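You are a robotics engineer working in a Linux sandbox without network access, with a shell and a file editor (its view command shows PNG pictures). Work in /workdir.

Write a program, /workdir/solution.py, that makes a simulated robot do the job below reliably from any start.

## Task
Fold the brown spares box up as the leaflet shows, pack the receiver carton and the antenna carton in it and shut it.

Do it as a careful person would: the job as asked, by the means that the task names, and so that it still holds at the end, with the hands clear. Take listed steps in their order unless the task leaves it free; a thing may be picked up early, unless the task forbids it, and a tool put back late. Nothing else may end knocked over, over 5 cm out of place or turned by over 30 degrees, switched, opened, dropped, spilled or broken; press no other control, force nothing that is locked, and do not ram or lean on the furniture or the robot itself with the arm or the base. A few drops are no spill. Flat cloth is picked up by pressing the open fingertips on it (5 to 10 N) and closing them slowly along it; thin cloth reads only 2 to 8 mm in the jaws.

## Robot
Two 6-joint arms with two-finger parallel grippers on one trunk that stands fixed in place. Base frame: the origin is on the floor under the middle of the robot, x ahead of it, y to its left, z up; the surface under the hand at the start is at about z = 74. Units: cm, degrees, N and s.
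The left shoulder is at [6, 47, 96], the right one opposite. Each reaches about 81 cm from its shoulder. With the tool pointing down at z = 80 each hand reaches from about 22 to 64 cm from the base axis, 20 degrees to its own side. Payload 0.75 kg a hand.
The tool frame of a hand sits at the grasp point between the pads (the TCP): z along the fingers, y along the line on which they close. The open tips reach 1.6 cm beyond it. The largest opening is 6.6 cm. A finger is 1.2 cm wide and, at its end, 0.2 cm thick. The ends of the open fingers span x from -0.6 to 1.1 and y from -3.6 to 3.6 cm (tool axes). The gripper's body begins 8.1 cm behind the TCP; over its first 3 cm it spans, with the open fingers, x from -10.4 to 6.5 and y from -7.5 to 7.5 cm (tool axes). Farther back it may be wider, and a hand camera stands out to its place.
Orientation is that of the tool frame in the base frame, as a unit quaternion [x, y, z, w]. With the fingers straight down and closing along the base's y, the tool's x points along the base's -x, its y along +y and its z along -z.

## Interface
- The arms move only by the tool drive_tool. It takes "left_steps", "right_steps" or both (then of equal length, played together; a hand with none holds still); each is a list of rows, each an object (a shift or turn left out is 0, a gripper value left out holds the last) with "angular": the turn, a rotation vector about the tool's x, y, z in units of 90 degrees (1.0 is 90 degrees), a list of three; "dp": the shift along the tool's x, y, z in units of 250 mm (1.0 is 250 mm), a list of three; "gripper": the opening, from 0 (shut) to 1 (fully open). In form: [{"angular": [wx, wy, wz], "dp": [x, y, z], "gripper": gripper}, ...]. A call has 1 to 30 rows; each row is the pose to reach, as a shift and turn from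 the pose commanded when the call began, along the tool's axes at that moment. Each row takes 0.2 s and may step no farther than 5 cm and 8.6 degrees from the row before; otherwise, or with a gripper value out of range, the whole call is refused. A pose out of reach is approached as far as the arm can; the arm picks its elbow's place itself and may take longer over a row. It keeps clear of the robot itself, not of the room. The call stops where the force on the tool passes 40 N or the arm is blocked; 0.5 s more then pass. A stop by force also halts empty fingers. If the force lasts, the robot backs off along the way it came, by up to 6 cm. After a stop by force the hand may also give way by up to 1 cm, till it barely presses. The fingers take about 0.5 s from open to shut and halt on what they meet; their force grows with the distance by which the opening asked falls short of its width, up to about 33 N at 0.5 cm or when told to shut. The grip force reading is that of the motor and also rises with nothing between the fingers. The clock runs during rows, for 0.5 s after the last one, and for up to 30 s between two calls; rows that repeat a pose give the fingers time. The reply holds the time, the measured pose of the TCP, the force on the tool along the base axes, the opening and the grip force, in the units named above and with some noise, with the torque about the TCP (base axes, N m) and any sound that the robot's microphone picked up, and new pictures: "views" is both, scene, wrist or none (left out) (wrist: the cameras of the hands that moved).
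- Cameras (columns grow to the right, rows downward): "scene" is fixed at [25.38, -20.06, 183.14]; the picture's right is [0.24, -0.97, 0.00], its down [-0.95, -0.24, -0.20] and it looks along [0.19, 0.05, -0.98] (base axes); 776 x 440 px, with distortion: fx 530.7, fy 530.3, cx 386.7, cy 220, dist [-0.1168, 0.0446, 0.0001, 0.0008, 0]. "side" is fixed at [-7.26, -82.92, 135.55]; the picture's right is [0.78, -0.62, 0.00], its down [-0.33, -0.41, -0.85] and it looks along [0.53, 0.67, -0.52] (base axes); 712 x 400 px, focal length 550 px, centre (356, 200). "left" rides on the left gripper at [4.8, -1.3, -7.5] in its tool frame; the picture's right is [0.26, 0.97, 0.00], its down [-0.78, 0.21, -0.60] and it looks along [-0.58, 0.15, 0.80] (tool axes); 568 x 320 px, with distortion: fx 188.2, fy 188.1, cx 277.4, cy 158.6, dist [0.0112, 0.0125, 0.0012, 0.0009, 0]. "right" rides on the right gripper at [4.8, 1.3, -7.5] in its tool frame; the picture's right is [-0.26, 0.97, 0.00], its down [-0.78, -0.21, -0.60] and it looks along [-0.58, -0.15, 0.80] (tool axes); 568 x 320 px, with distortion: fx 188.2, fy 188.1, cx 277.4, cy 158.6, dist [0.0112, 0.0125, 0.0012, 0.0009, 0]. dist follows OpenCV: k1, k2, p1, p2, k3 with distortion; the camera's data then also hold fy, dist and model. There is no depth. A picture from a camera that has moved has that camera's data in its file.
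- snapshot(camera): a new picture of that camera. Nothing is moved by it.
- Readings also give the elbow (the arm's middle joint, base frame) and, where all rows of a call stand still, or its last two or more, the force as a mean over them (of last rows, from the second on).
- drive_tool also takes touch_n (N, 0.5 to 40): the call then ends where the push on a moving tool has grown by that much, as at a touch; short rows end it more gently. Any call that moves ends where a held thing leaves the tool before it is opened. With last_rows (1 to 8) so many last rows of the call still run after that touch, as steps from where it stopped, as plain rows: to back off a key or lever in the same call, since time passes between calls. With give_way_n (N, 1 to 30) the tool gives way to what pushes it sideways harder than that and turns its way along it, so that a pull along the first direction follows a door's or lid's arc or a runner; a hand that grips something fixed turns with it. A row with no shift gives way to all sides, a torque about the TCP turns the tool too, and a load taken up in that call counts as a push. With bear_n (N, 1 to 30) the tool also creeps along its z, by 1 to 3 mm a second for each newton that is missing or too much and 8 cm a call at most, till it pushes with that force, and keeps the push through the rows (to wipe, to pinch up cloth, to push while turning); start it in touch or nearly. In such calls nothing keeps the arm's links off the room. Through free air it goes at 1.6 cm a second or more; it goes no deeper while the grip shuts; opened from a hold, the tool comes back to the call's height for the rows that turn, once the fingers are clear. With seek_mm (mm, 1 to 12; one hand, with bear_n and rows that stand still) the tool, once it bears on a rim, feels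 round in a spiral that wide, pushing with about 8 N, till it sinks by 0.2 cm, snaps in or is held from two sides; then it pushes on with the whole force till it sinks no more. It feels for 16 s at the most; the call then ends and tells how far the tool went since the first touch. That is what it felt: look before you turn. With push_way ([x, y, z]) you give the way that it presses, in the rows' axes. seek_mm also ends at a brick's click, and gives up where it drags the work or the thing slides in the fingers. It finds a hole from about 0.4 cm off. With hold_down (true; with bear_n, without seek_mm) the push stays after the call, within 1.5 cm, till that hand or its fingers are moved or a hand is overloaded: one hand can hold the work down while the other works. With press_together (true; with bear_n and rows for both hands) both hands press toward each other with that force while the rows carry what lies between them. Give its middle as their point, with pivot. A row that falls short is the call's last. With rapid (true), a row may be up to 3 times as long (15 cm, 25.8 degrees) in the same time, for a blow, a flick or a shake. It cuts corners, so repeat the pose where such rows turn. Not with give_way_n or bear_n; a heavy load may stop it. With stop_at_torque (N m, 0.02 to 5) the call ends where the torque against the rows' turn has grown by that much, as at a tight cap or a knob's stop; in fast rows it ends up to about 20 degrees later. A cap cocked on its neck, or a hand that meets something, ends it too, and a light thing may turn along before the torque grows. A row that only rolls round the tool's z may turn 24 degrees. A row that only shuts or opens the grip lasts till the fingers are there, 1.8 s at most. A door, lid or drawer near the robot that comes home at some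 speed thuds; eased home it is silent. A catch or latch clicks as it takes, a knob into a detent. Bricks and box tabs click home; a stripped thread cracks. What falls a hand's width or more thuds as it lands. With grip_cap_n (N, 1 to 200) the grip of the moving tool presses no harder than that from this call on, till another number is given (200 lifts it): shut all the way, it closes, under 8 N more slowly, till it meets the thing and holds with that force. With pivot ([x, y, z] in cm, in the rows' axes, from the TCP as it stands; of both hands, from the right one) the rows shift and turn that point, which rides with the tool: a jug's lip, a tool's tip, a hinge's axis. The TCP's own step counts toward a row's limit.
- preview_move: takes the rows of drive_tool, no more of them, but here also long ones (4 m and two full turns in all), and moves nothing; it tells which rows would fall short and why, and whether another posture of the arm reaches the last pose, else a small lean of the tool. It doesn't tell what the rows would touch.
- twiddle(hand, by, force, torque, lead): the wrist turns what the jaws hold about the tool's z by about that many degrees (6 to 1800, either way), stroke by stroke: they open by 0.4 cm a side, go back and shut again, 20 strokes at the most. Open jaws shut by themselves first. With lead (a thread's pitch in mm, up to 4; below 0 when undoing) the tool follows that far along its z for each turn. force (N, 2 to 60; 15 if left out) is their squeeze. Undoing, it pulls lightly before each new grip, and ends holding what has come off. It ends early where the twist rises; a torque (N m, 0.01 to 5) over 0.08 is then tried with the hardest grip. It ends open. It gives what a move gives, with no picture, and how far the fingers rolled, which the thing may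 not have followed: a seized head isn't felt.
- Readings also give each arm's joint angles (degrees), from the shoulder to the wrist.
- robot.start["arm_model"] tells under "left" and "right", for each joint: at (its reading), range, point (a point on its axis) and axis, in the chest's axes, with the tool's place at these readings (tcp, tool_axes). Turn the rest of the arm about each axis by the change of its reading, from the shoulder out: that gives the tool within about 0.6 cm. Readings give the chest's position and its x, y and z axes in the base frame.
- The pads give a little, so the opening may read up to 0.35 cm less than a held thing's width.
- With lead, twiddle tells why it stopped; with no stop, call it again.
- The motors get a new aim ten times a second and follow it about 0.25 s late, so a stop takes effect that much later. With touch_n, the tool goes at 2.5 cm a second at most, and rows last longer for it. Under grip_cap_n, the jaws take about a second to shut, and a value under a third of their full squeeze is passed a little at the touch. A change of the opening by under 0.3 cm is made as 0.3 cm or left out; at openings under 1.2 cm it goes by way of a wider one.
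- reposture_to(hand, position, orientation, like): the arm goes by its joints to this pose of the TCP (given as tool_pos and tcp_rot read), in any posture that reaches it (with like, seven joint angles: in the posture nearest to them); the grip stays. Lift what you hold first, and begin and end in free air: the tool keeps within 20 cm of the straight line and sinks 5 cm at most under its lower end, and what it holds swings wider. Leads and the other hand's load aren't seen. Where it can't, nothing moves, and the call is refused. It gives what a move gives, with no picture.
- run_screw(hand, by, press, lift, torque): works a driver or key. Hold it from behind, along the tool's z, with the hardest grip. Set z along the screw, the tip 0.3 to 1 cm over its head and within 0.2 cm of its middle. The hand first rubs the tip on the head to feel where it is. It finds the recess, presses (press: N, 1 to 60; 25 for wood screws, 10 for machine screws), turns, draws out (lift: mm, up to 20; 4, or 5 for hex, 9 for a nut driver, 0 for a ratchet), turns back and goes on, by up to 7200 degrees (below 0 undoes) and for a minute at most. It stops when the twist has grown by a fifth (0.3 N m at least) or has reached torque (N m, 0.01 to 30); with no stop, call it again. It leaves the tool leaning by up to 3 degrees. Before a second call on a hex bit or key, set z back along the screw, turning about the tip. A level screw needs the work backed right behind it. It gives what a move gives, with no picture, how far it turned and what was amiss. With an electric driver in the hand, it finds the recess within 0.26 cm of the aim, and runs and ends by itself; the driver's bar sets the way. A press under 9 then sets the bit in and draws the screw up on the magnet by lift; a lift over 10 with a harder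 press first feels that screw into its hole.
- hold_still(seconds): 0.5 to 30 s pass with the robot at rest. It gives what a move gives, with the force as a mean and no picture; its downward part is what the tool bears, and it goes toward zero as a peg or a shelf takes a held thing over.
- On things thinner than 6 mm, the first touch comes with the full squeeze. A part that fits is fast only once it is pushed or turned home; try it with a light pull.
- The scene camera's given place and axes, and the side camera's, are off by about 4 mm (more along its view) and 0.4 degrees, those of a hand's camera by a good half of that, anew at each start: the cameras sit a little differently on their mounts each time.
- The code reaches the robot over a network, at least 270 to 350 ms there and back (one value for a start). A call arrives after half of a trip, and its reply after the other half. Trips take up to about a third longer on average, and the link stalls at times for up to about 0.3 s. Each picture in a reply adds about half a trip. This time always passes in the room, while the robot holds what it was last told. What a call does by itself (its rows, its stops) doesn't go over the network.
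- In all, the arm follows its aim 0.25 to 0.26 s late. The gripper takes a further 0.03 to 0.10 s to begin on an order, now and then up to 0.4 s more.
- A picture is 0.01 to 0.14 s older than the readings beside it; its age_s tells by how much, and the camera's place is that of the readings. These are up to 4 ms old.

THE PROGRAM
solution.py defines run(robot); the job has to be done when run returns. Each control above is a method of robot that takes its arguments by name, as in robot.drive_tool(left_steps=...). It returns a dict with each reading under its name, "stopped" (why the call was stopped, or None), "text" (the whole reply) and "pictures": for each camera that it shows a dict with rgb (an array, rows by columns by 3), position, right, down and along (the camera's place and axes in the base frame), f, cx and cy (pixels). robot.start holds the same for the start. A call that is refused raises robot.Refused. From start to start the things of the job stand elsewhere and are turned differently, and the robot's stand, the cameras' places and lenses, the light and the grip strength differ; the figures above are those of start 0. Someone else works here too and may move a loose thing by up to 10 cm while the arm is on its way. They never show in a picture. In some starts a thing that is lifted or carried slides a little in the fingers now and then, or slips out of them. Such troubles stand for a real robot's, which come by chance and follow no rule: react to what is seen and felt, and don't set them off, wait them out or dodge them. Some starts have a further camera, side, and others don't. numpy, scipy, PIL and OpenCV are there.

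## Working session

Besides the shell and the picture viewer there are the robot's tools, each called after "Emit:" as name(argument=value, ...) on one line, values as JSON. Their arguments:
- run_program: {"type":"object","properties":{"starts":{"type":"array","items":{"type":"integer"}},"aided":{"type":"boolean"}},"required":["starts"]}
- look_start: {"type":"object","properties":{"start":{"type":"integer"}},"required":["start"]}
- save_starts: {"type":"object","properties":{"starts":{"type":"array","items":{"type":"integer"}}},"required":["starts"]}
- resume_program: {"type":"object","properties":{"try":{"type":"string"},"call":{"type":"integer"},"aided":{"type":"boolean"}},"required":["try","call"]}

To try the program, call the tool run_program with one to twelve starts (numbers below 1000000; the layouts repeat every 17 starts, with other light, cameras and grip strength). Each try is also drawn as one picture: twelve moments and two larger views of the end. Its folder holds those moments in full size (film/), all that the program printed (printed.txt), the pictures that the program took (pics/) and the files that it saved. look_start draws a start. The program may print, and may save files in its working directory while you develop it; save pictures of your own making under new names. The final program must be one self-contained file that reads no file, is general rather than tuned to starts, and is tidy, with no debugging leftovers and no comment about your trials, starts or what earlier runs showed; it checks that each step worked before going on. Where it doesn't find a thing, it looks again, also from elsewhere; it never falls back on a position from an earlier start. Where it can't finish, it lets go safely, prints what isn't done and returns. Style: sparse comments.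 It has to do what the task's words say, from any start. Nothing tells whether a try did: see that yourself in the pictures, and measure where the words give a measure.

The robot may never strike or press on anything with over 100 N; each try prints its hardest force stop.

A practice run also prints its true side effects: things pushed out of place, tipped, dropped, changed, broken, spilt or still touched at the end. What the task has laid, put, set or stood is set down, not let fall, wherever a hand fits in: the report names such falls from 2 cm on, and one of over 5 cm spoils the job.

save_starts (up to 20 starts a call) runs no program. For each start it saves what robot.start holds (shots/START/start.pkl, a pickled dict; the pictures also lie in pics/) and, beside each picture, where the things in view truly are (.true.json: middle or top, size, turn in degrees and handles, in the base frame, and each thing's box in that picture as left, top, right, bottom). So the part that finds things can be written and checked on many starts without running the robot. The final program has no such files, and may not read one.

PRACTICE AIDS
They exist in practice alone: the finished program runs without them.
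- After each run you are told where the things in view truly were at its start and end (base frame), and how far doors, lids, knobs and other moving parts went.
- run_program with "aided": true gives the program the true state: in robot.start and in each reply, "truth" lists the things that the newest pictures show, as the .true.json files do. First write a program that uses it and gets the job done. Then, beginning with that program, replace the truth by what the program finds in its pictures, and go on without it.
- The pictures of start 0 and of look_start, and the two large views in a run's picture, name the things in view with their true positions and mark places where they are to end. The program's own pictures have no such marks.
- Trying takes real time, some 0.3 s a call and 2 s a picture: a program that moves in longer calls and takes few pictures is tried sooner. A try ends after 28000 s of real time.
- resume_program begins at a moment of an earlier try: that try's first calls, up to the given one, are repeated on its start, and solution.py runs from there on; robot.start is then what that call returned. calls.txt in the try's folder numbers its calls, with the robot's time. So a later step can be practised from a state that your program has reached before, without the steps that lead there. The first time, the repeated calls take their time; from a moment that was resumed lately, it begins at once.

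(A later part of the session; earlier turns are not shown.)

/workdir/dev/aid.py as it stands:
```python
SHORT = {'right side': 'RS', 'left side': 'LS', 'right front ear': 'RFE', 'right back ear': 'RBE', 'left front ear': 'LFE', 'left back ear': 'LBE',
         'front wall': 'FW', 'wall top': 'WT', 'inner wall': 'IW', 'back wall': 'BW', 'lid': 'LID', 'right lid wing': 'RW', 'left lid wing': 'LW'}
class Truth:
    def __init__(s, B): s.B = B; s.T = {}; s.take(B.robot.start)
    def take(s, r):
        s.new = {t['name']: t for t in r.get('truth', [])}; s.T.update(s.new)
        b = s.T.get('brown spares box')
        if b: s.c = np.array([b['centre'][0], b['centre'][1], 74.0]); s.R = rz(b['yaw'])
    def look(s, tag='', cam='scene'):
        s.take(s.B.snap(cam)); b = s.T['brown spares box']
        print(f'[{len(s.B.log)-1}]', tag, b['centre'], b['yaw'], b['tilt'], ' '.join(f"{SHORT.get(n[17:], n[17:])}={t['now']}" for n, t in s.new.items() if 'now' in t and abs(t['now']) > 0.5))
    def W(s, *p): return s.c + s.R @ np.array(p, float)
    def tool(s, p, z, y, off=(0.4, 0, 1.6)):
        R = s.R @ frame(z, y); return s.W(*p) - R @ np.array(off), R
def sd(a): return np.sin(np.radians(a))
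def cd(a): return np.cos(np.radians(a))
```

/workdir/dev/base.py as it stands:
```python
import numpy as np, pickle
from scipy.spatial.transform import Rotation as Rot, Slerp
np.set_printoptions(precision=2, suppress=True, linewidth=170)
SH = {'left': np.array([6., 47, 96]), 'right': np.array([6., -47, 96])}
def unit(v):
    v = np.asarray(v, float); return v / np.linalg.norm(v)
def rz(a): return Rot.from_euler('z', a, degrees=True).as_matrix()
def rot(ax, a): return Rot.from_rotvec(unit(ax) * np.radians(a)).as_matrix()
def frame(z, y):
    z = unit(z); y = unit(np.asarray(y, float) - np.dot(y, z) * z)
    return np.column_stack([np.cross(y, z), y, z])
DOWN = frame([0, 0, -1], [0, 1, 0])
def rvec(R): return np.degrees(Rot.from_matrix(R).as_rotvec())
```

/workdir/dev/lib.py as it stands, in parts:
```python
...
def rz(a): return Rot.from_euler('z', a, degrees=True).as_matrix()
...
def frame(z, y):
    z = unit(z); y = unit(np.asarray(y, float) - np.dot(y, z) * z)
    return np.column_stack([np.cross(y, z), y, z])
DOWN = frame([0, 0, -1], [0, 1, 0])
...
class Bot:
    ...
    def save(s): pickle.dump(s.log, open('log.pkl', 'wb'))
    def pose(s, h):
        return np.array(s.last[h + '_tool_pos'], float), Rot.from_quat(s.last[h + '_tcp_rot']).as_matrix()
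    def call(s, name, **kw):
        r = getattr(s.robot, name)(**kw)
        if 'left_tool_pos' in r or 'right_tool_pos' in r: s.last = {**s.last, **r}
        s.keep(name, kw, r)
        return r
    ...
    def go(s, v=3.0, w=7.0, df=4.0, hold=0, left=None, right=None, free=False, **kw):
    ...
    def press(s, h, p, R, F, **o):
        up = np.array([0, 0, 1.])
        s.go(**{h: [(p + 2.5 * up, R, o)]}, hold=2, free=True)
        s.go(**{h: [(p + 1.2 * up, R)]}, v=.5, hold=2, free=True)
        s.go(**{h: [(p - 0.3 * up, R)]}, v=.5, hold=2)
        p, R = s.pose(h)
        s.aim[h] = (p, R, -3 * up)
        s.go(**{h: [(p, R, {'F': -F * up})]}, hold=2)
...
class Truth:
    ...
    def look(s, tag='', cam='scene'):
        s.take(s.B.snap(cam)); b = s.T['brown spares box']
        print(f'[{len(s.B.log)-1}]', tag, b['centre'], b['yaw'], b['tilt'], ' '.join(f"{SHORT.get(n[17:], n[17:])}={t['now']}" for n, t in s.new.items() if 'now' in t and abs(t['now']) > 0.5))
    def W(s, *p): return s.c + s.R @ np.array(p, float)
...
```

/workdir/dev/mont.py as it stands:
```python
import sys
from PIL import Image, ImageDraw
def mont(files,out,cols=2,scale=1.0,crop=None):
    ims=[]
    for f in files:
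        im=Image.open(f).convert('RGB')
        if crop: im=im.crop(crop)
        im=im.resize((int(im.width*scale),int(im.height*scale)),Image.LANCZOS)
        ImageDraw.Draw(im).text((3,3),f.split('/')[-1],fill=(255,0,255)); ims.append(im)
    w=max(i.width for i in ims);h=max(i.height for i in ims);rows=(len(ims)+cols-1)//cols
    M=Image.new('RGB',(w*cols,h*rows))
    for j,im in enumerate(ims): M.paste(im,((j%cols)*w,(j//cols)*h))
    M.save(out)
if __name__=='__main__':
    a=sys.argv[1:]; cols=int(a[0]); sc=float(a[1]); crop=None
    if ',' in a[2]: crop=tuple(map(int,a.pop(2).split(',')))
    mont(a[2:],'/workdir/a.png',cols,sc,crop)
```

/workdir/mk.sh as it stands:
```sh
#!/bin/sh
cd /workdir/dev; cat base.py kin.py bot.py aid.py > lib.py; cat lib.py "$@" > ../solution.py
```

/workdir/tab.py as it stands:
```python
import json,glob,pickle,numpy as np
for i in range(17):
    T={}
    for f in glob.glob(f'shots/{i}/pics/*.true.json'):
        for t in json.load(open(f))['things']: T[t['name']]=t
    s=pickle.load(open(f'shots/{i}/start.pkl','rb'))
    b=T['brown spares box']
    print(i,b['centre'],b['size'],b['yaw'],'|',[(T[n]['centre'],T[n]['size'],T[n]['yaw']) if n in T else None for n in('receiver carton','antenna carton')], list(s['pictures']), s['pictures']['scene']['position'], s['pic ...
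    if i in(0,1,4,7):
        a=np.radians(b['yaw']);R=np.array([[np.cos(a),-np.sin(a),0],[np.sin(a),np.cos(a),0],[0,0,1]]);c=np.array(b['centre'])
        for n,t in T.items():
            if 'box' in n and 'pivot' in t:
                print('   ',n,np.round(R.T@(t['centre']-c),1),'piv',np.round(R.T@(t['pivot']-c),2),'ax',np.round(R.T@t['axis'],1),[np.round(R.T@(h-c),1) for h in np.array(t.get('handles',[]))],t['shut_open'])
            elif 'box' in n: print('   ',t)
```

```bash
cd /workdir; cat > dev/t.py <<'E'
import sys; sys.path.insert(0,'/workdir/dev')
from lib import *
L=pickle.load(open('/workdir/runs/010_start10/log.pkl','rb'))
b=[t for t in L[0][2]['truth'] if t['name']=='brown spares box'][0]
c=np.array(b['centre'][:2]+[74.]);Rb=rz(b['yaw'])
for i,(n,a,r,cmd,aim) in enumerate(L):
    for t in r.get('truth',[]):
        if t['name']=='brown spares box': c=np.array(t['centre'][:2]+[74.]);Rb=rz(t['yaw'])
    if n=='snapshot':
        print('     ang',[t['now'] for t in r.get('truth',[]) if t['name'].endswith('right side')]);continue
    if 'right_tool_pos' not in r or i<7: continue
    p=np.array(r['right_tool_pos']);R=Rot.from_quat(r['right_tcp_rot']).as_matrix()
    off=np.array([.4,3.3,1.6])
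    tip=Rb.T@(p+R@off-c); pc,Rc=cmd['right']; ct=Rb.T@(pc+Rc@off-c); pa,Ra,F=aim['right']; at=Rb.T@(pa+Ra@off-c)
    print(i,round(r['clock'],1),'tip',tip,'aim',at,'cmd',ct,'F',Rb.T@np.array(r.get('right_mean force',r['right_wrist_force'])), r['right_grip_width'])
E
python3 dev/t.py; python3 -c "
import pickle
L=pickle.load(open('/workdir/runs/010_start10/log.pkl','rb'))
print(L[15][2]['text']); print(L[15][2].keys())"
```

```text
     ang [0.0]
7 15.2 tip [14.9   0.87  8.27] aim [15.  1.  8.] cmd [15.09  0.94  7.73] F [ 0.26 12.14  0.3 ] 6.59
8 16.9 tip [14.85  0.85  2.62] aim [15.   1.   2.5] cmd [15.14  1.37  1.78] F [-0.75 -1.44  2.31] 6.59
9 18.8 tip [15.07  1.04  1.18] aim [15.   1.   1.2] cmd [15.15  1.39  0.48] F [0.36 2.92 2.39] 6.59
10 20.7 tip [15.09  1.05  0.19] aim [15.   1.  -0.3] cmd [15.15  1.4  -1.01] F [0.72 8.32 9.02] 6.59
11 22.3 tip [15.09  1.05  0.19] aim [15.09  1.05  0.19] cmd [15.25  1.47 -0.57] F [-0.27 -1.5   6.51] 6.58
12 24.8 tip [13.91  1.02  0.2 ] aim [13.94  1.05  0.19] cmd [ 9.45  1.66 -0.17] F [11.2  12.78  3.1 ] 6.59
13 26.7 tip [13.91  1.16  0.39] aim [13.92  1.05  1.19] cmd [9.61 1.36 1.75] F [ 8.08 -4.96 -5.5 ] 6.59
     ang [1.7]
15 29.4 tip [13.88  1.12  0.98] aim [13.69  0.95  2.15] cmd [9.6  1.39 2.46] F [  7.83 -10.24  -6.  ] 6.59
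     ang [7.7]
17 31.9 tip [9.56 1.74 1.94] aim [13.38  0.75  3.05] cmd [9.64 1.34 3.12] F [-1.52 -4.76 -4.1 ] 6.59
     ang [0.0]
19 34.5 tip [15.91  1.09  7.38] aim [16.  1.  8.] cmd [16.11  1.16  8.27] F [ -2.15 -13.62  -2.9 ] 6.59
     ang [0.0]
     ang [0.0]
22 36.8 tip [14.97  1.2   7.45] aim [15.  1.  8.] cmd [14.72  0.97  7.79] F [ 1.14  7.34 -1.1 ] 6.59
23 38.7 tip [14.89  1.07  2.59] aim [15.   1.   2.5] cmd [14.77  1.42  1.78] F [ 0.13 -0.53  2.23] 6.59
24 40.6 tip [14.85  1.33  0.88] aim [15.   1.   1.2] cmd [14.78  1.44  0.48] F [0.67 8.98 2.41] 6.59
25 42.5 tip [14.92  0.94  0.18] aim [15.   1.  -0.3] cmd [14.78  1.44 -1.  ] F [ 1.43 12.87  8.09] 6.59
26 44.0 tip [14.92  0.94  0.18] aim [14.92  0.94  0.18] cmd [14.71  1.4  -0.57] F [ 1.35 12.16  4.04] 6.59
27 46.5 tip [13.91  0.76  0.22] aim [13.77  0.94  0.18] cmd [ 9.34  1.69 -0.16] F [9.86 4.67 3.26] 6.59
28 48.5 tip [13.89  0.74  0.61] aim [13.82  0.76  1.21] cmd [9.53 1.14 1.78] F [ 8.34 -2.53 -4.5 ] 6.59
     ang [4.0]
30 51.0 tip [13.84  0.76  1.13] aim [13.56  0.76  2.17] cmd [9.5  1.26 2.49] F [ 7.64 -3.02 -6.3 ] 6.59
     ang [9.2]
32 53.5 tip [9.49 1.51 2.16] aim [13.14  0.76  3.07] cmd [9.42 1.35 3.15] F [-0.76  0.52 -3.9 ] 6.59
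     ang [0.0]
34 56.2 tip [16.04  0.79  7.65] aim [16.  1.  8.] cmd [16.1   0.97  8.43] F [ -1.33 -10.09  -3.2 ] 6.59
     ang [0.0]
     ang [0.0]
37 58.4 tip [15.18  0.86  7.78] aim [15.  1.  8.] cmd [14.72  0.97  7.79] F [ 0.53  7.7  -1.4 ] 6.59
38 60.1 tip [15.16  0.61  2.76] aim [15.   1.   2.5] cmd [14.77  1.42  1.78] F [ 0.14 -0.65  2.12] 6.59
39 62.0 tip [15.07  0.91  1.3 ] aim [15.   1.   1.2] cmd [14.78  1.44  0.48] F [ 0.31 -1.2   2.41] 6.59
40 63.8 tip [15.06  1.02  0.19] aim [15.   1.  -0.3] cmd [14.78  1.44 -1.  ] F [1.11 4.97 9.02] 6.59
41 65.3 tip [15.05  1.03  0.19] aim [15.06  1.02  0.19] cmd [14.85  1.49 -0.56] F [ 0.28 -0.3   6.61] 6.59
42 67.8 tip [13.83  1.09  0.18] aim [13.9   1.03  0.19] cmd [ 9.49  1.76 -0.15] F [10.19  9.24  3.31] 6.59
43 69.7 tip [13.84  0.97  0.45] aim [13.88  0.78  1.17] cmd [9.57 1.33 1.68] F [ 7.78 -2.7  -4.2 ] 6.59
     ang [2.6]
45 72.2 tip [13.88  1.02  0.98] aim [13.72  0.81  2.13] cmd [9.68 1.38 2.46] F [  6.9  -11.57  -6.7 ] 6.59
     ang [8.1]
47 74.7 tip [13.73  0.91  1.52] aim [13.31  0.58  3.03] cmd [9.65 1.29 3.13] F [  6.36 -10.23  -7.5 ] 6.59
     ang [13.5]
49 77.2 tip [9.59 1.78 2.52] aim [12.86  0.53  3.85] cmd [9.64 1.28 3.72] F [-0.22  0.05 -3.3 ] 6.59
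     ang [0.1]
51 79.8 tip [16.01  1.14  7.42] aim [15.88  1.07  8.  ] cmd [16.16  1.21  8.27] F [ -1.65 -11.98  -1.6 ] 6.59
     ang [0.1]
clock: 29.4
left_tool_pos: [47.13, 5.03, 76.1]
left_tcp_rot: [-0.583, 0.769, -0.163, -0.206]
left_wrist_force: [-2.1, 2.4, 21.4]
left_ft_torque: [-0.05, 0.55, 0.11]
left_grip_width: 6.53
left_grasp_force: 0.1
left_joint angles: [36.4, 55.5, 0.0, 63.9, 35.5, 53.9, 91.0]
left_elbow: [28.61, 30.3, 108.11]
right_tool_pos: [30.34, 3.66, 76.94]
right_tcp_rot: [-0.595, 0.802, -0.05, 0.028]
right_wrist_force: [-4.7, 12.0, -6.0]
right_ft_torque: [0.16, -0.03, -0.12]
right_grip_width: 6.59
right_grasp_force: 0.3
right_joint angles: [66.7, 56.3, 0.0, 55.0, -7.0, 69.0, -4.0]
right_elbow: [17.19, -21.0, 107.69]
right joints allow a turn about the tool's z of: [180.0, -170.0]
chest position: [-0.02, 0.0, 96.0]
chest axes: [[1.0, 0.0, 0.0004], [0.0, 1.0, 0.0], [-0.0004, 0.0, 1.0]]
dict_keys(['stopped', 'text', 'clock', 'left_tool_pos', 'left_tcp_rot', 'left_wrist_force', 'left_ft_torque', 'left_grip_width', 'left_grasp_force', 'left_joint angles', 'left_elbow', 'right_tool_pos', 'right_tcp_rot', 'right_wrist_force', 'right_ft_torque', 'right_grip_width', 'right_grasp_force', 'right_joint angles', 'right_elbow', "right joints allow a turn about the tool's z of", 'chest position', 'chest axes', 'truth', 'cams'])
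```

```bash
cd /workdir; python3 dev/mont.py 2 1.5 runs/010_start10/pics/055_right.png runs/010_start10/pics/058_right.png runs/010_start10/pics/060_right.png runs/010_start10/pics/063_right.png
```

```text
(no output)
```

View /workdir/a.png

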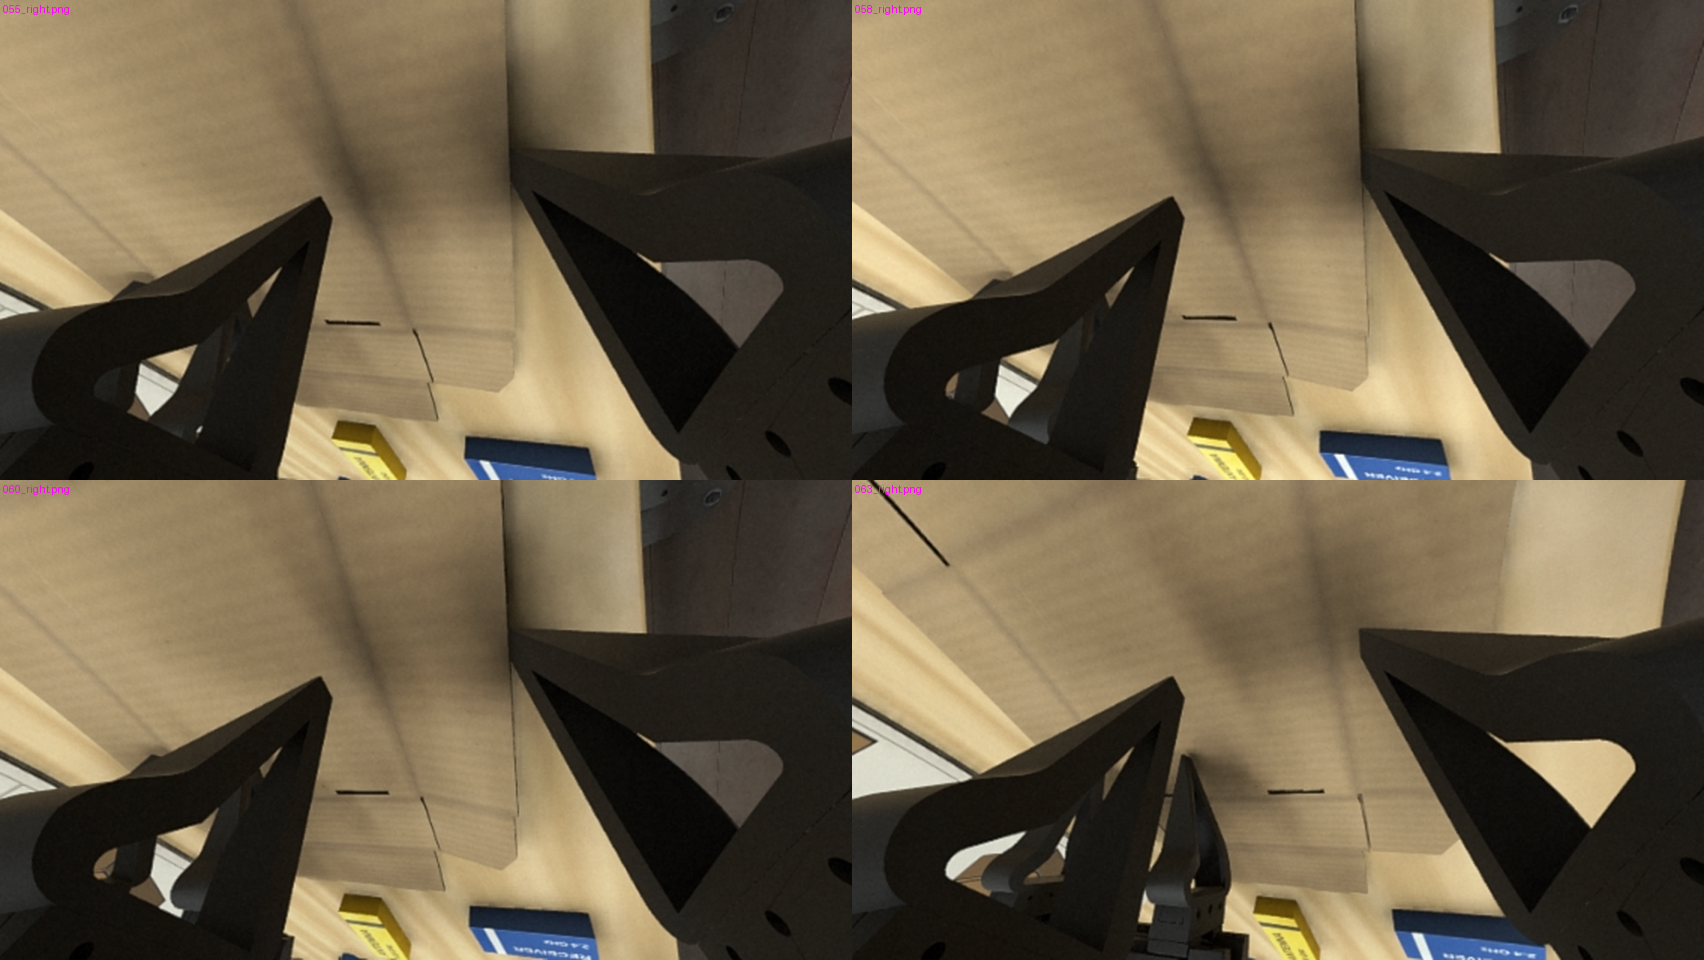

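```bash
cd /workdir
cat > dev/e4.py <<'E'
def sd(a): return np.sin(np.radians(a))
def cd(a): return np.cos(np.radians(a))
def run(robot):
    B = Bot(robot); T = Truth(B); h = 'right'
    def tip(k):
        p, R = B.pose(h); return T.R.T @ (p + R @ [0.4, k * B.last[h + '_grip_width'] / 2, 1.6] - T.c)
    def span(u):
        ori = lambda f: T.R @ frame([u * sd(f), 0, -cd(f)], [1, 0, 0])
        at = lambda P, f, k, w=6.6: (T.W(*P) - ori(f) @ [0.4, k * w / 2, 1.6], ori(f))
        B.go(**{h: [at((u * 14.3, 0, 8), -8, u) + ({'g': 1},)]}, free=True, hold=2)
        B.press(h, *at((u * 14.3, 0, 0), -8, u), 12)
        P = tip(u); N = {'F': (0, 0, -12)}; z = tip(-u)[2]
        print('down', P, tip(-u))
        for f in range(-7, 8):
            B.go(**{h: [at(P, f, u) + (N,)]}, hold=1)
            print(f, tip(u), tip(-u), T.R.T @ B.last[h + '_ft_torque'])
            if z - tip(-u)[2] < 0.04 and f > -6: break
            z = tip(-u)[2]
        P = tip(-u); N = {'F': (0, 0, -22)}
        B.go(**{h: [at(P, f, -u) + (N,)]}, hold=1); print('firm', tip(u), tip(-u))
        B.go(**{h: [at(P, f, -u, 6.2) + ({**N, 'g': 0},)]}, hold=4, grip_cap_n=13)
        print('squeeze', tip(u), tip(-u), B.last[h + '_grip_width'], B.last[h + '_grasp_force'])
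        for a in (5, 10, 20, 30, 40):
            w = B.last[h + '_grip_width']
            if w < 5: break
            B.go(**{h: [at(P, f + a, -u, w) + (N,)]}, w=3, hold=1); T.look(f'roll {a}', h)
            print('   ', tip(u), tip(-u), B.last[h + '_grip_width'], B.last[h + '_grasp_force'], T.R.T @ B.last[h + '_ft_torque'])
        p, R, F = B.aim[h]
        B.go(**{h: [(p, R, {**N, 'g': 1})]}, hold=2)
        B.go(**{h: [at(P, 0, -u), at(P + [0, 0, 8], 0, -u)]}); T.look('let go', h)
    try:
        B.go(left=[([30, 30, 100], DOWN)], right=[([30, -10, 95], DOWN)], free=True, hold=2)
        span(1)
        span(-1)
    finally:
        B.save()
E
./mk.sh e4.py; python3 tab.py | head -30
```

```text
0 [45.5, -20.2, 74.1] [16.3, 17.3, 0.3] -155.0 | [([38.3, 13.6, 74.8], [9.2, 5.2, 1.6], 153.0), ([53.7, 14.5, 74.8], [12.0, 4.2, 1.6], 139.0)] ['scene', 'right', 'left', 'side'] [ 25.38 -20.06 183.14] 530.7 [-0.01, 0.01, 96.01]
    {'name': 'brown spares box', 'centre': [45.5, -20.2, 74.1], 'size': [16.3, 17.3, 0.3], 'yaw': -155.0, 'tilt': 0, 'foot_top_z': [74.0, 74.3], 'box': [66, 39, 182, 105]}
    {'name': 'brown spares box inside', 'top': [45.6, -20.3, 74.3], 'size': [13.6, 13.6], 'yaw': -155.0}
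    brown spares box right side [11.  -0.1  0. ] piv [ 8.14 -0.05  0.  ] ax [-0. -1.  0.] [] [90.0, 0.0]
    brown spares box right front ear [ 11.  -11.3   0. ] piv [11.1  -8.38  0.  ] ax [-1.  0.  0.] [array([ 10.6, -13.5,   0. ])] [90.0, 0.0]
    brown spares box right back ear [11.  11.2  0. ] piv [11.05  8.31  0.  ] ax [ 1. -0.  0.] [array([10.6, 13.5,  0. ])] [90.0, 0.0]
    brown spares box front wall [  0.  -11.6   0. ] piv [ 0.01 -8.72  0.  ] ax [-1.  0.  0.] [] [90.0, 0.0]
    brown spares box wall top [  0.  -14.8   0. ] piv [  0.03 -14.36   0.  ] ax [-1.  0.  0.] [] [90.0, 0.0]
    brown spares box back wall [-0.  11.5  0. ] piv [-0.06  8.63  0.  ] ax [ 1. -0.  0.] [] [90.0, 0.0]
    brown spares box inner wall [  0.  -17.9   0. ] piv [ 1.000e-02 -1.512e+01  0.000e+00] ax [-1.  0.  0.] [array([  0. , -19.9,   0. ])] [90.0, 0.0]
    brown spares box left side [-11.  -0.   0.] piv [-8.19 -0.04  0.  ] ax [0. 1. 0.] [] [90.0, 0.0]
    brown spares box left front ear [-11.  -11.3   0. ] piv [-11.09  -8.4    0.  ] ax [-1.  0.  0.] [array([ -9.9, -13.6,   0. ])] [90.0, 0.0]
    brown spares box left back ear [-11.   11.2   0. ] piv [-11.05   8.24   0.  ] ax [ 1. -0.  0.] [array([-9.9, 13.5,  0. ])] [90.0, 0.0]
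    brown spares box right lid wing [ 9.9 22.9  0. ] piv [ 7.62 22.49  0.  ] ax [-0. -1.  0.] [array([11.7, 24.2,  0. ])] [90.0, 0.0]
    brown spares box lid [ 0.  22.5  0. ] piv [-0.03 14.36  0.  ] ax [ 1. -0.  0.] [] [90.0, 0.0]
1 [31.5, -18.0, 74.1] [16.3, 17.3, 0.3] -158.0 | [([28.6, 20.9, 74.8], [9.2, 5.2, 1.6], -101.0), ([39.1, 15.0, 74.8], [12.0, 4.2, 1.6], 54.0)] ['scene', 'right', 'left', 'side'] [ -2.45  -2.25 215.08] 530.7 [-0.0, 0.0, 96.01]
    {'name': 'brown spares box', 'centre': [31.5, -18.0, 74.1], 'size': [16.3, 17.3, 0.3], 'yaw': -158.0, 'tilt': 0, 'foot_top_z': [74.0, 74.3], 'box': [25, -14, 181, 82]}
    {'name': 'brown spares box inside', 'top': [31.5, -18.1, 74.3], 'size': [13.6, 13.6], 'yaw': -158.0}
    brown spares box left side [-11.   -0.1   0. ] piv [-8.12 -0.06  0.  ] ax [-0.  1.  0.] [] [90.0, 0.0]
    brown spares box left front ear [-10.9 -11.3   0. ] piv [-11.04  -8.37   0.  ] ax [-1. -0.  0.] [array([ -9.8, -13.6,   0. ])] [90.0, 0.0]
    brown spares box left back ear [-11.   11.1   0. ] piv [-11.11   8.26   0.  ] ax [1. 0. 0.] [array([-9.9, 13.5,  0. ])] [90.0, 0.0]
    brown spares box front wall [  0.1 -11.6   0. ] piv [ 0.03 -8.75  0.  ] ax [-1. -0.  0.] [] [90.0, 0.0]
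    brown spares box wall top [  0.1 -14.8   0. ] piv [  0.02 -14.35   0.  ] ax [-1. -0.  0.] [] [90.0, 0.0]
    brown spares box back wall [-0.  11.4  0. ] piv [0.03 8.62 0.  ] ax [1. 0. 0.] [] [90.0, 0.0]
    {'name': 'box leaflet', 'centre': [64.9, -13.7, 87.3], 'size': [42.0, 19.3, 26.5], 'yaw': -97.0, 'tilt': 0, 'foot_top_z': [74.0, 100.5], 'box': [35, 114, 237, 316]}
    brown spares box inner wall [  0.1 -17.9   0. ] piv [  0.04 -15.12   0.  ] ax [-1. -0.  0.] [array([  0.1, -19.9,   0. ])] [90.0, 0.0]
    brown spares box right side [11. -0.  0.] piv [ 8.17 -0.07  0.  ] ax [ 0. -1.  0.] [] [90.0, 0.0]
    brown spares box right front ear [ 11.1 -11.3   0. ] piv [11.08 -8.36  0.  ] ax [-1. -0.  0.] [array([ 10.6, -13.6,   0. ])] [90.0, 0.0]
    brown spares box right back ear [11.  11.2  0. ] piv [11.1   8.24  0.  ] ax [1. 0. 0.] [array([10.5, 13.5,  0. ])] [90.0, 0.0]
    brown spares box left lid wing [-10.   22.8   0. ] piv [-7.76 22.44  0.  ] ax [-0.  1.  0.] [array([-11.8,  24.2,   0. ])] [90.0, 0.0]Exception ignored on flushing sys.stdout:
BrokenPipeError: [Errno 32] Broken pipe
```

Emit:
run_program(starts=[11], aided=true)

```text
start 11: the program ran to its end; ended at 75 s after 50 calls; force stops 0; side effects: none; picture: runs/011_start11/film.png
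truly, at the start (base frame, cm): brown spares box middle [39.7, -22.0, 74.1], turned 168.0 degrees; receiver carton middle [33.0, 17.8, 74.8], turned 72.0 degrees; brown spares box inside top [39.7, -22.1, 74.3], turned 168.0 degrees; antenna carton middle [43.0, 18.7, 74.8], turned -116.0 degrees; brown spares box inner wall middle [43.3, -4.5, 74.1], turned to -0.0 degrees (shut 90.0, open 0.0); brown spares box right front ear middle [31.2, -8.7, 74.1], turned to -0.0 degrees (shut 90.0, open 0.0); brown spares box wall top middle [42.7, -7.5, 74.1], turned to -0.0 degrees (shut 90.0, open 0.0); brown spares box right side middle [28.9, -19.7, 74.1], turned to -0.0 degrees (shut 90.0, open 0.0); brown spares box front wall middle [42.0, -10.7, 74.1], turned to -0.0 degrees (shut 90.0, open 0.0); grey cell spacer middle [49.0, 38.5, 75.0], turned -90.0 degrees; brown spares box left front ear middle [52.7, -13.1, 74.1], turned to -0.0 degrees (shut 90.0, open 0.0); brown spares box right back ear middle [26.7, -30.8, 74.1], turned to 0.0 degrees (shut 90.0, open 0.0); blue pack lid middle [57.7, 38.5, 75.7], turned -90.0 degrees; box leaflet middle [66.7, -6.4, 87.3], turned -97.0 degrees; brown spares box left side middle [50.5, -24.2, 74.1], turned to -0.0 degrees (shut 90.0, open 0.0); brown spares box back wall middle [37.4, -33.2, 74.1], turned to -0.0 degrees (shut 90.0, open 0.0)
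truly, at the end (base frame, cm): brown spares box middle [39.9, -21.7, 74.1], turned 169.0 degrees; receiver carton middle [33.0, 17.8, 74.8], turned 72.0 degrees; brown spares box inside top [39.9, -21.9, 74.3], turned 169.0 degrees; antenna carton middle [43.0, 18.7, 74.8], turned -116.0 degrees; brown spares box left side middle [50.8, -23.7, 74.3], turned to 2.9 degrees (shut 90.0, open 0.0); brown spares box left front ear middle [52.8, -12.7, 74.3], turned to 0.1 degrees (shut 90.0, open 0.0); brown spares box left back ear middle [48.7, -34.8, 74.3], turned to 0.1 degrees (shut 90.0, open 0.0); brown spares box front wall middle [42.0, -10.4, 74.2], turned to 0.1 degrees (shut 90.0, open 0.0); brown spares box back wall middle [37.8, -33.1, 74.1], turned to -0.0 degrees (shut 90.0, open 0.0); brown spares box wall top middle [42.6, -7.3, 74.2], turned to -0.0 degrees (shut 90.0, open 0.0); box leaflet middle [66.9, -6.4, 87.3], turned -97.0 degrees; brown spares box inner wall middle [43.2, -4.2, 74.2], turned to -0.0 degrees (shut 90.0, open 0.0); brown spares box right side middle [29.2, -19.7, 75.0], turned to 16.7 degrees (shut 90.0, open 0.0); brown spares box left lid wing middle [45.5, -46.0, 74.2], turned to 0.0 degrees (shut 90.0, open 0.0); brown spares box right front ear middle [31.3, -8.7, 75.0], turned to 0.0 degrees (shut 90.0, open 0.0); brown spares box right back ear middle [27.2, -30.8, 75.0], turned to 0.1 degrees (shut 90.0, open 0.0)
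truly, parts that move: brown spares box inner wall turns from 90 (shut) to 0 (open) degrees: -0 at the start, -0 to -0 on the way, -0 at the end; brown spares box right front ear turns from 90 (shut) to 0 (open) degrees: -0 at the start, -0 to -0 on the way, 0 at the end; brown spares box wall top turns from 90 (shut) to 0 (open) degrees: -0 at the start, -0 to -0 on the way, -0 at the end; brown spares box right side turns from 90 (shut) to 0 (open) degrees: -0 at the start, -0 to 40.6 on the way, 16.7 at the end; brown spares box front wall turns from 90 (shut) to 0 (open) degrees: -0 at the start, -0 to 0.1 on the way, 0.1 at the end; brown spares box left front ear turns from 90 (shut) to 0 (open) degrees: -0 at the start, -0.1 to 0.1 on the way, 0.1 at the end; brown spares box right back ear turns from 90 (shut) to 0 (open) degrees: 0 at the start, 0 to 0.1 on the way, 0.1 at the end; brown spares box left side turns from 90 (shut) to 0 (open) degrees: -0 at the start, -0 to 10.9 on the way, 2.9 at the end
down [14.26 -0.04  0.1 ] [ 7.78 -0.08  1.03]
-7 [14.28 -0.05  0.1 ] [ 7.75 -0.07  0.87] [-0.01 -0.43  0.17]
-6 [14.28 -0.08  0.09] [ 7.75 -0.08  0.79] [ 0.15 -0.59  0.12]
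-5 [14.32 -0.12  0.11] [ 7.77 -0.12  0.68] [ 0.07 -0.51  0.14]
-4 [14.32 -0.13  0.11] [ 7.76 -0.14  0.56] [ 0.03 -0.52  0.09]
-3 [14.35 -0.14  0.12] [ 7.75 -0.15  0.43] [ 0.05 -0.43  0.03]
-2 [14.37 -0.17  0.13] [ 7.77 -0.19  0.3 ] [ 0.1  -0.51  0.11]
-1 [14.33 -0.19  0.16] [ 7.76 -0.2   0.24] [ 0.21  0.68 -0.17]
0 [14.27 -0.22  0.28] [ 7.76 -0.21  0.26] [ 0.1   0.81 -0.19]
firm [14.29 -0.23  0.29] [ 7.75 -0.21  0.25]
squeeze [13.73 -0.27  0.27] [ 7.79 -0.24  0.27] 5.94 11.3
[18] roll 5 [39.7, -21.9, 74.1] 168.0 0 RS=5.7
    [13.73 -0.26  0.85] [ 7.82 -0.25  0.3 ] 5.94 10.9 [ 0.13  0.91 -0.29]
[20] roll 10 [39.7, -21.9, 74.1] 168.0 0 RS=10.6
    [13.67 -0.35  1.4 ] [ 7.86 -0.35  0.36] 5.91 12.1 [ 0.16  0.96 -0.31]
[22] roll 20 [39.7, -21.9, 74.1] 168.0 0 RS=20.8
    [13.38 -0.48  2.5 ] [ 7.87 -0.51  0.52] 5.85 11.3 [ 0.19  0.98 -0.27]
[24] roll 30 [39.7, -21.9, 74.1] 168.0 0 RS=31.5
    [12.85 -0.57  3.55] [ 7.84 -0.64  0.65] 5.79 11.5 [ 0.2   0.97 -0.1 ]
[26] roll 40 [39.7, -21.9, 74.1] 168.0 0 RS=40.5
    [12.24 -0.64  4.35] [ 8.15 -0.73  0.83] 5.4 11.1 [-0.03  0.65  0.14]
[29] let go [40.0, -21.8, 74.1] 168.0 0 RS=16.7
down [-14.44  -0.18   0.02] [-8.01 -0.15  0.87]
-7 [-14.44  -0.16   0.02] [-7.98 -0.13  0.81] [-0.02  0.27 -0.01]
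-6 [-14.42  -0.13   0.  ] [-7.94 -0.14  0.64] [0.04 0.26 0.  ]
-5 [-14.43  -0.12  -0.02] [-7.91 -0.09  0.5 ] [-0.    0.25  0.06]
-4 [-14.5   -0.11   0.01] [-7.91 -0.1   0.46] [-0.01 -0.44  0.07]
-3 [-14.51  -0.1    0.12] [-7.92 -0.09  0.44] [ 0.06 -0.56  0.1 ]
firm [-14.52  -0.1    0.1 ] [-7.93 -0.09  0.43]
squeeze [-13.8   -0.1    0.14] [-7.93 -0.08  0.44] 5.88 11.9
[43] roll 5 [40.0, -21.8, 74.1] 168.0 0 LS=5.9 RS=16.7
    [-13.8   -0.01   0.61] [-7.96 -0.01  0.38] 5.85 11.9 [ 0.05 -0.64  0.08]
[45] roll 10 [40.0, -21.8, 74.1] 168.0 0 LS=10.9 RS=16.7
    [-13.79   0.07   1.05] [-7.98  0.05  0.34] 5.85 10.9 [ 0.05 -0.66  0.07]
[47] roll 20 [40.6, -22.0, 74.1] 169.0 0 LS=3.6 RS=16.7
    [-9.96  0.39  0.71] [-8.29  0.37  0.23] 1.74 1.7 [ 0.16 -0.5   0.  ]
[50] let go [39.9, -21.7, 74.1] 169.0 0 LS=2.9 RS=16.7
```

```bash
cd /workdir
cat > dev/e4.py <<'E'
def sd(a): return np.sin(np.radians(a))
def cd(a): return np.cos(np.radians(a))
def run(robot):
    B = Bot(robot); T = Truth(B); h = 'right'
    wd = lambda: B.last[h + '_grip_width']
    def tip(k):
        p, R = B.pose(h); return T.R.T @ (p + R @ [0.4, k * wd() / 2, 1.6] - T.c)
    def span(u):
        ori = lambda f: T.R @ frame([u * sd(f), 0, -cd(f)], [1, 0, 0])
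        at = lambda P, f, k, w=6.6: (T.W(*P) - ori(f) @ [0.4, k * w / 2, 1.6], ori(f))
        B.go(**{h: [at((u * 14.3, 0, 10), -7, u) + ({'g': 1},)]}, free=True, hold=2)
        B.press(h, *at((u * 14.3, 0, 0), -7, u), 12)
        P = tip(u); N = {'F': (0, 0, -12)}; tq = []
        for f in np.arange(-6, 8, 0.75):
            B.go(**{h: [at(P, f, u) + (N,)]}, hold=1)
            tq.append(u * (T.R.T @ B.last[h + '_ft_torque'])[1])
            if tq[-1] > np.median(tq) + 0.45: break
        print(f, np.array(tq), P, tip(u), tip(-u))
        P = tip(-u); N = {'F': (0, 0, -26)}
        B.go(**{h: [at(P, f, -u) + (N,)]}, hold=1)
        for S, steps in ((17, (20, 45)), (17, (20, 45)), (22, (10, 20, 30))):
            B.go(**{h: [at(P, f, -u, wd()) + ({**N, 'g': 0},)]}, hold=0, grip_cap_n=S)
            for i in range(2): B.go(**{h: [at(P, f, -u, wd()) + (N,)]}, hold=1)
            T.look(f'squeeze {tip(-u)} w={wd()} Fz={B.last[h + "_wrist_force"][2]}', h)
            for a in steps:
                B.go(**{h: [at(P, f + a, -u, wd()) + (N,)]}, w=3, hold=1)
                T.look(f' roll {a} {tip(-u)} w={wd()}', h)
            B.go(**{h: [at(P, f + a - 20, -u, wd()) + (N,)]}, w=3, hold=1); T.look(f' back {tip(-u)} w={wd()}', h)
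            B.go(**{h: [at(P, f + a - 20, -u) + ({**N, 'g': 1, 'n': 3},)]}, hold=2)
            f = 3
            B.go(**{h: [at(P, f, -u) + (N,)]}, w=4, hold=1); T.look(f' let go {tip(-u)}', h)
        B.go(**{h: [at(P, 0, -u), at(P + [0, 0, 10], 0, -u)]}); T.look('up', h)
    try:
        B.go(left=[([30, 30, 100], DOWN)], right=[([30, -10, 95], DOWN)], free=True, hold=2)
        span(1)
        span(-1)
        B.call('hold_still', seconds=30); T.look('later')
    finally:
        B.save()
E
./mk.sh e4.py
```

```text
(no output)
```

Emit:
run_program(starts=[11], aided=true)

```text
start 11: the program ran to its end; ended at 193 s after 111 calls; force stops 11, the hardest at 50 N; side effects: none; picture: runs/012_start11/film.png
truly, at the start (base frame, cm): brown spares box middle [39.7, -22.0, 74.1], turned 168.0 degrees; receiver carton middle [33.0, 17.8, 74.8], turned 72.0 degrees; brown spares box inside top [39.7, -22.1, 74.3], turned 168.0 degrees; antenna carton middle [43.0, 18.7, 74.8], turned -116.0 degrees; brown spares box inner wall middle [43.3, -4.5, 74.1], turned to -0.0 degrees (shut 90.0, open 0.0); brown spares box right front ear middle [31.2, -8.7, 74.1], turned to -0.0 degrees (shut 90.0, open 0.0); brown spares box wall top middle [42.7, -7.5, 74.1], turned to -0.0 degrees (shut 90.0, open 0.0); brown spares box right side middle [28.9, -19.7, 74.1], turned to -0.0 degrees (shut 90.0, open 0.0); brown spares box front wall middle [42.0, -10.7, 74.1], turned to -0.0 degrees (shut 90.0, open 0.0); grey cell spacer middle [49.0, 38.5, 75.0], turned -90.0 degrees; brown spares box left front ear middle [52.7, -13.1, 74.1], turned to -0.0 degrees (shut 90.0, open 0.0); brown spares box right back ear middle [26.7, -30.8, 74.1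], turned to 0.0 degrees (shut 90.0, open 0.0); blue pack lid middle [57.7, 38.5, 75.7], turned -90.0 degrees; box leaflet middle [66.7, -6.4, 87.3], turned -97.0 degrees; brown spares box left side middle [50.5, -24.2, 74.1], turned to -0.0 degrees (shut 90.0, open 0.0); brown spares box back wall middle [37.4, -33.2, 74.1], turned to -0.0 degrees (shut 90.0, open 0.0)
truly, at the end (base frame, cm): brown spares box middle [32.6, -20.5, 74.1], turned 178.0 degrees; receiver carton middle [33.0, 17.8, 74.8], turned 72.0 degrees; brown spares box inside top [32.6, -20.6, 74.3], turned 178.0 degrees; antenna carton middle [43.0, 18.7, 74.8], turned -116.0 degrees; brown spares box left side middle [43.7, -20.9, 74.2], turned to 0.2 degrees (shut 90.0, open 0.0); brown spares box left front ear middle [44.1, -9.6, 74.2], turned to 0.2 degrees (shut 90.0, open 0.0); brown spares box left back ear middle [43.2, -32.1, 74.2], turned to 0.6 degrees (shut 90.0, open 0.0); brown spares box front wall middle [33.1, -8.9, 74.2], turned to 0.0 degrees (shut 90.0, open 0.0); brown spares box wall top middle [33.2, -5.8, 74.2], turned to -0.0 degrees (shut 90.0, open 0.0); brown spares box back wall middle [32.2, -32.0, 74.1], turned to -0.0 degrees (shut 90.0, open 0.0); brown spares box inner wall middle [33.3, -2.6, 74.2], turned to -0.0 degrees (shut 90.0, open 0.0); box leaflet middle [66.7, -6.4, 87.3], turned -97.0 degrees; brown spares box right side middle [21.6, -20.0, 74.2], turned to 0.0 degrees (shut 90.0, open 0.0); brown spares box right front ear middle [22.1, -8.8, 74.2], turned to 0.5 degrees (shut 90.0, open 0.0); brown spares box left lid wing middle [41.7, -43.7, 74.2], turned to 0.1 degrees (shut 90.0, open 0.0); brown spares box right back ear middle [21.2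, -31.3, 74.2], turned to 0.6 degrees (shut 90.0, open 0.0)
truly, parts that move: brown spares box inner wall turns from 90 (shut) to 0 (open) degrees: -0 at the start, -0.1 to -0 on the way, -0 at the end; brown spares box right front ear turns from 90 (shut) to 0 (open) degrees: -0 at the start, -0 to 1 on the way, 0.5 at the end; brown spares box wall top turns from 90 (shut) to 0 (open) degrees: -0 at the start, -0.1 to -0 on the way, -0 at the end; brown spares box right side turns from 90 (shut) to 0 (open) degrees: -0 at the start, -0 to 0.5 on the way, 0 at the end; brown spares box front wall turns from 90 (shut) to 0 (open) degrees: -0 at the start, -0 to 0.6 on the way, 0 at the end; brown spares box left front ear turns from 90 (shut) to 0 (open) degrees: -0 at the start, -0 to 0.3 on the way, 0.2 at the end; brown spares box right back ear turns from 90 (shut) to 0 (open) degrees: 0 at the start, 0 to 1.1 on the way, 0.6 at the end; brown spares box left side turns from 90 (shut) to 0 (open) degrees: -0 at the start, -0 to 0.7 on the way, 0.2 at the end
, -21.6, 74.1] 169.0 0 RFE=1.0 RBE=0.8 FW=0.6
  STOP stopped in row 8 (right hand): the force on the tool passed its limit at 40 N (t
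[48]  roll 20 [9.29 0.22 0.64] w=0.0 [37.8, -21.6, 74.1] 169.0 0 RFE=1.0 RBE=0.8
  STOP stopped in row 8 (right hand): the force on the tool passed its limit at 40 N (t
[50]  roll 30 [9.21 0.12 0.76] w=0.0 [37.8, -21.6, 74.1] 169.0 0 RFE=1.0 RBE=0.8
[52]  back [9.23 0.3  0.48] w=0.0 [37.8, -21.6, 74.1] 169.0 0 RFE=1.0 RBE=0.8
  STOP stopped in row 2 (right hand): the force on the tool passed its limit at 50 N (t
[55]  let go [9.34 0.57 0.34] [38.3, -21.3, 74.1] 170.0 0 RBE=1.1 RFE=1.0
[57] up [38.2, -20.9, 74.1] 170.0 0 RBE=1.1 RFE=1.0
-4.5 [-0.32 -0.32  0.39] [-14.33  -0.04   0.01] [-14.3    0.03   0.02] [-7.75  0.08  0.49]
  STOP stopped in row 1 (right hand): the force on the tool passed its limit at 40 N (t
[70] squeeze [-7.9   0.1   0.45] w=6.03 Fz=20.0 [37.9, -20.9, 74.1] 171.0 0 LS=0.7 LBE=0.6 RFE=0.9 RBE=0.9
[72]  roll 20 [-8.21  0.52  0.29] w=5.79 [37.7, -21.0, 74.1] 171.0 0 LS=0.7 LBE=0.6 RFE=0.9 RBE=0.9
[74]  roll 45 [-8.52  0.85  0.44] w=5.61 [37.3, -21.1, 74.1] 171.0 0 LS=0.7 LBE=0.6 RFE=0.9 RBE=0.9
[76]  back [-8.14  0.54  0.28] w=5.73 [37.0, -21.2, 74.1] 171.0 0 LS=0.7 LBE=0.6 RFE=0.9 RBE=0.9
[79]  let go [-8.01  0.1   0.38] [36.8, -21.2, 74.1] 171.0 0 LS=0.7 LBE=0.6 RFE=0.9 RBE=0.9
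[83] squeeze [-6.89  0.24  0.37] w=1.44 Fz=0.5 [35.8, -21.3, 74.1] 173.0 0 LS=0.7 LBE=0.6 RFE=0.8 RBE=0.9
[85]  roll 20 [-6.84  0.6   0.33] w=1.44 [34.8, -21.3, 74.1] 175.0 0 LS=0.7 LBE=0.6 RFE=0.8 RBE=0.9
[87]  roll 45 [-7.43  0.47  0.66] w=1.38 [34.1, -21.1, 74.1] 176.0 0 LS=0.7 LBE=0.6 RFE=0.8 RBE=0.9
[89]  back [-6.87  0.32  0.39] w=1.47 [33.3, -20.8, 74.1] 177.0 0 LS=0.7 LBE=0.6 RFE=0.8 RBE=0.9
[92]  let go [-6.41 -0.14  0.45] [32.4, -20.7, 74.1] 178.0 0 LS=0.7 LBE=0.6 RFE=0.7 RBE=0.8
[96] squeeze [-6.72  0.27  0.37] w=0.0 Fz=-4.1 [32.4, -20.7, 74.1] 178.0 0 LBE=0.6 RFE=0.6 RBE=0.8
[98]  roll 10 [-6.7   0.51  0.32] w=0.0 [32.4, -20.7, 74.1] 178.0 0 LBE=0.6 RFE=0.6 RBE=0.8
[100]  roll 20 [-6.8   0.43  0.36] w=0.0 [32.4, -20.7, 74.1] 178.0 0 LBE=0.6 RFE=0.6 RBE=0.8
[102]  roll 30 [-6.88  0.3   0.44] w=0.0 [32.4, -20.7, 74.2] 178.0 0 LBE=0.6 RFE=0.6 RBE=0.8
[104]  back [-6.63  0.36  0.34] w=0.0 [32.5, -20.7, 74.1] 178.0 0 LBE=0.6 RFE=0.6 RBE=0.8
[107]  let go [-6.35 -0.15  0.46] [32.6, -20.5, 74.1] 178.0 0 LBE=0.6 RBE=0.6
[109] up [32.6, -20.5, 74.1] 178.0 0 LBE=0.6 RBE=0.6
[111] later [32.6, -20.5, 74.1] 178.0 0 LBE=0.6 RBE=0.6
```

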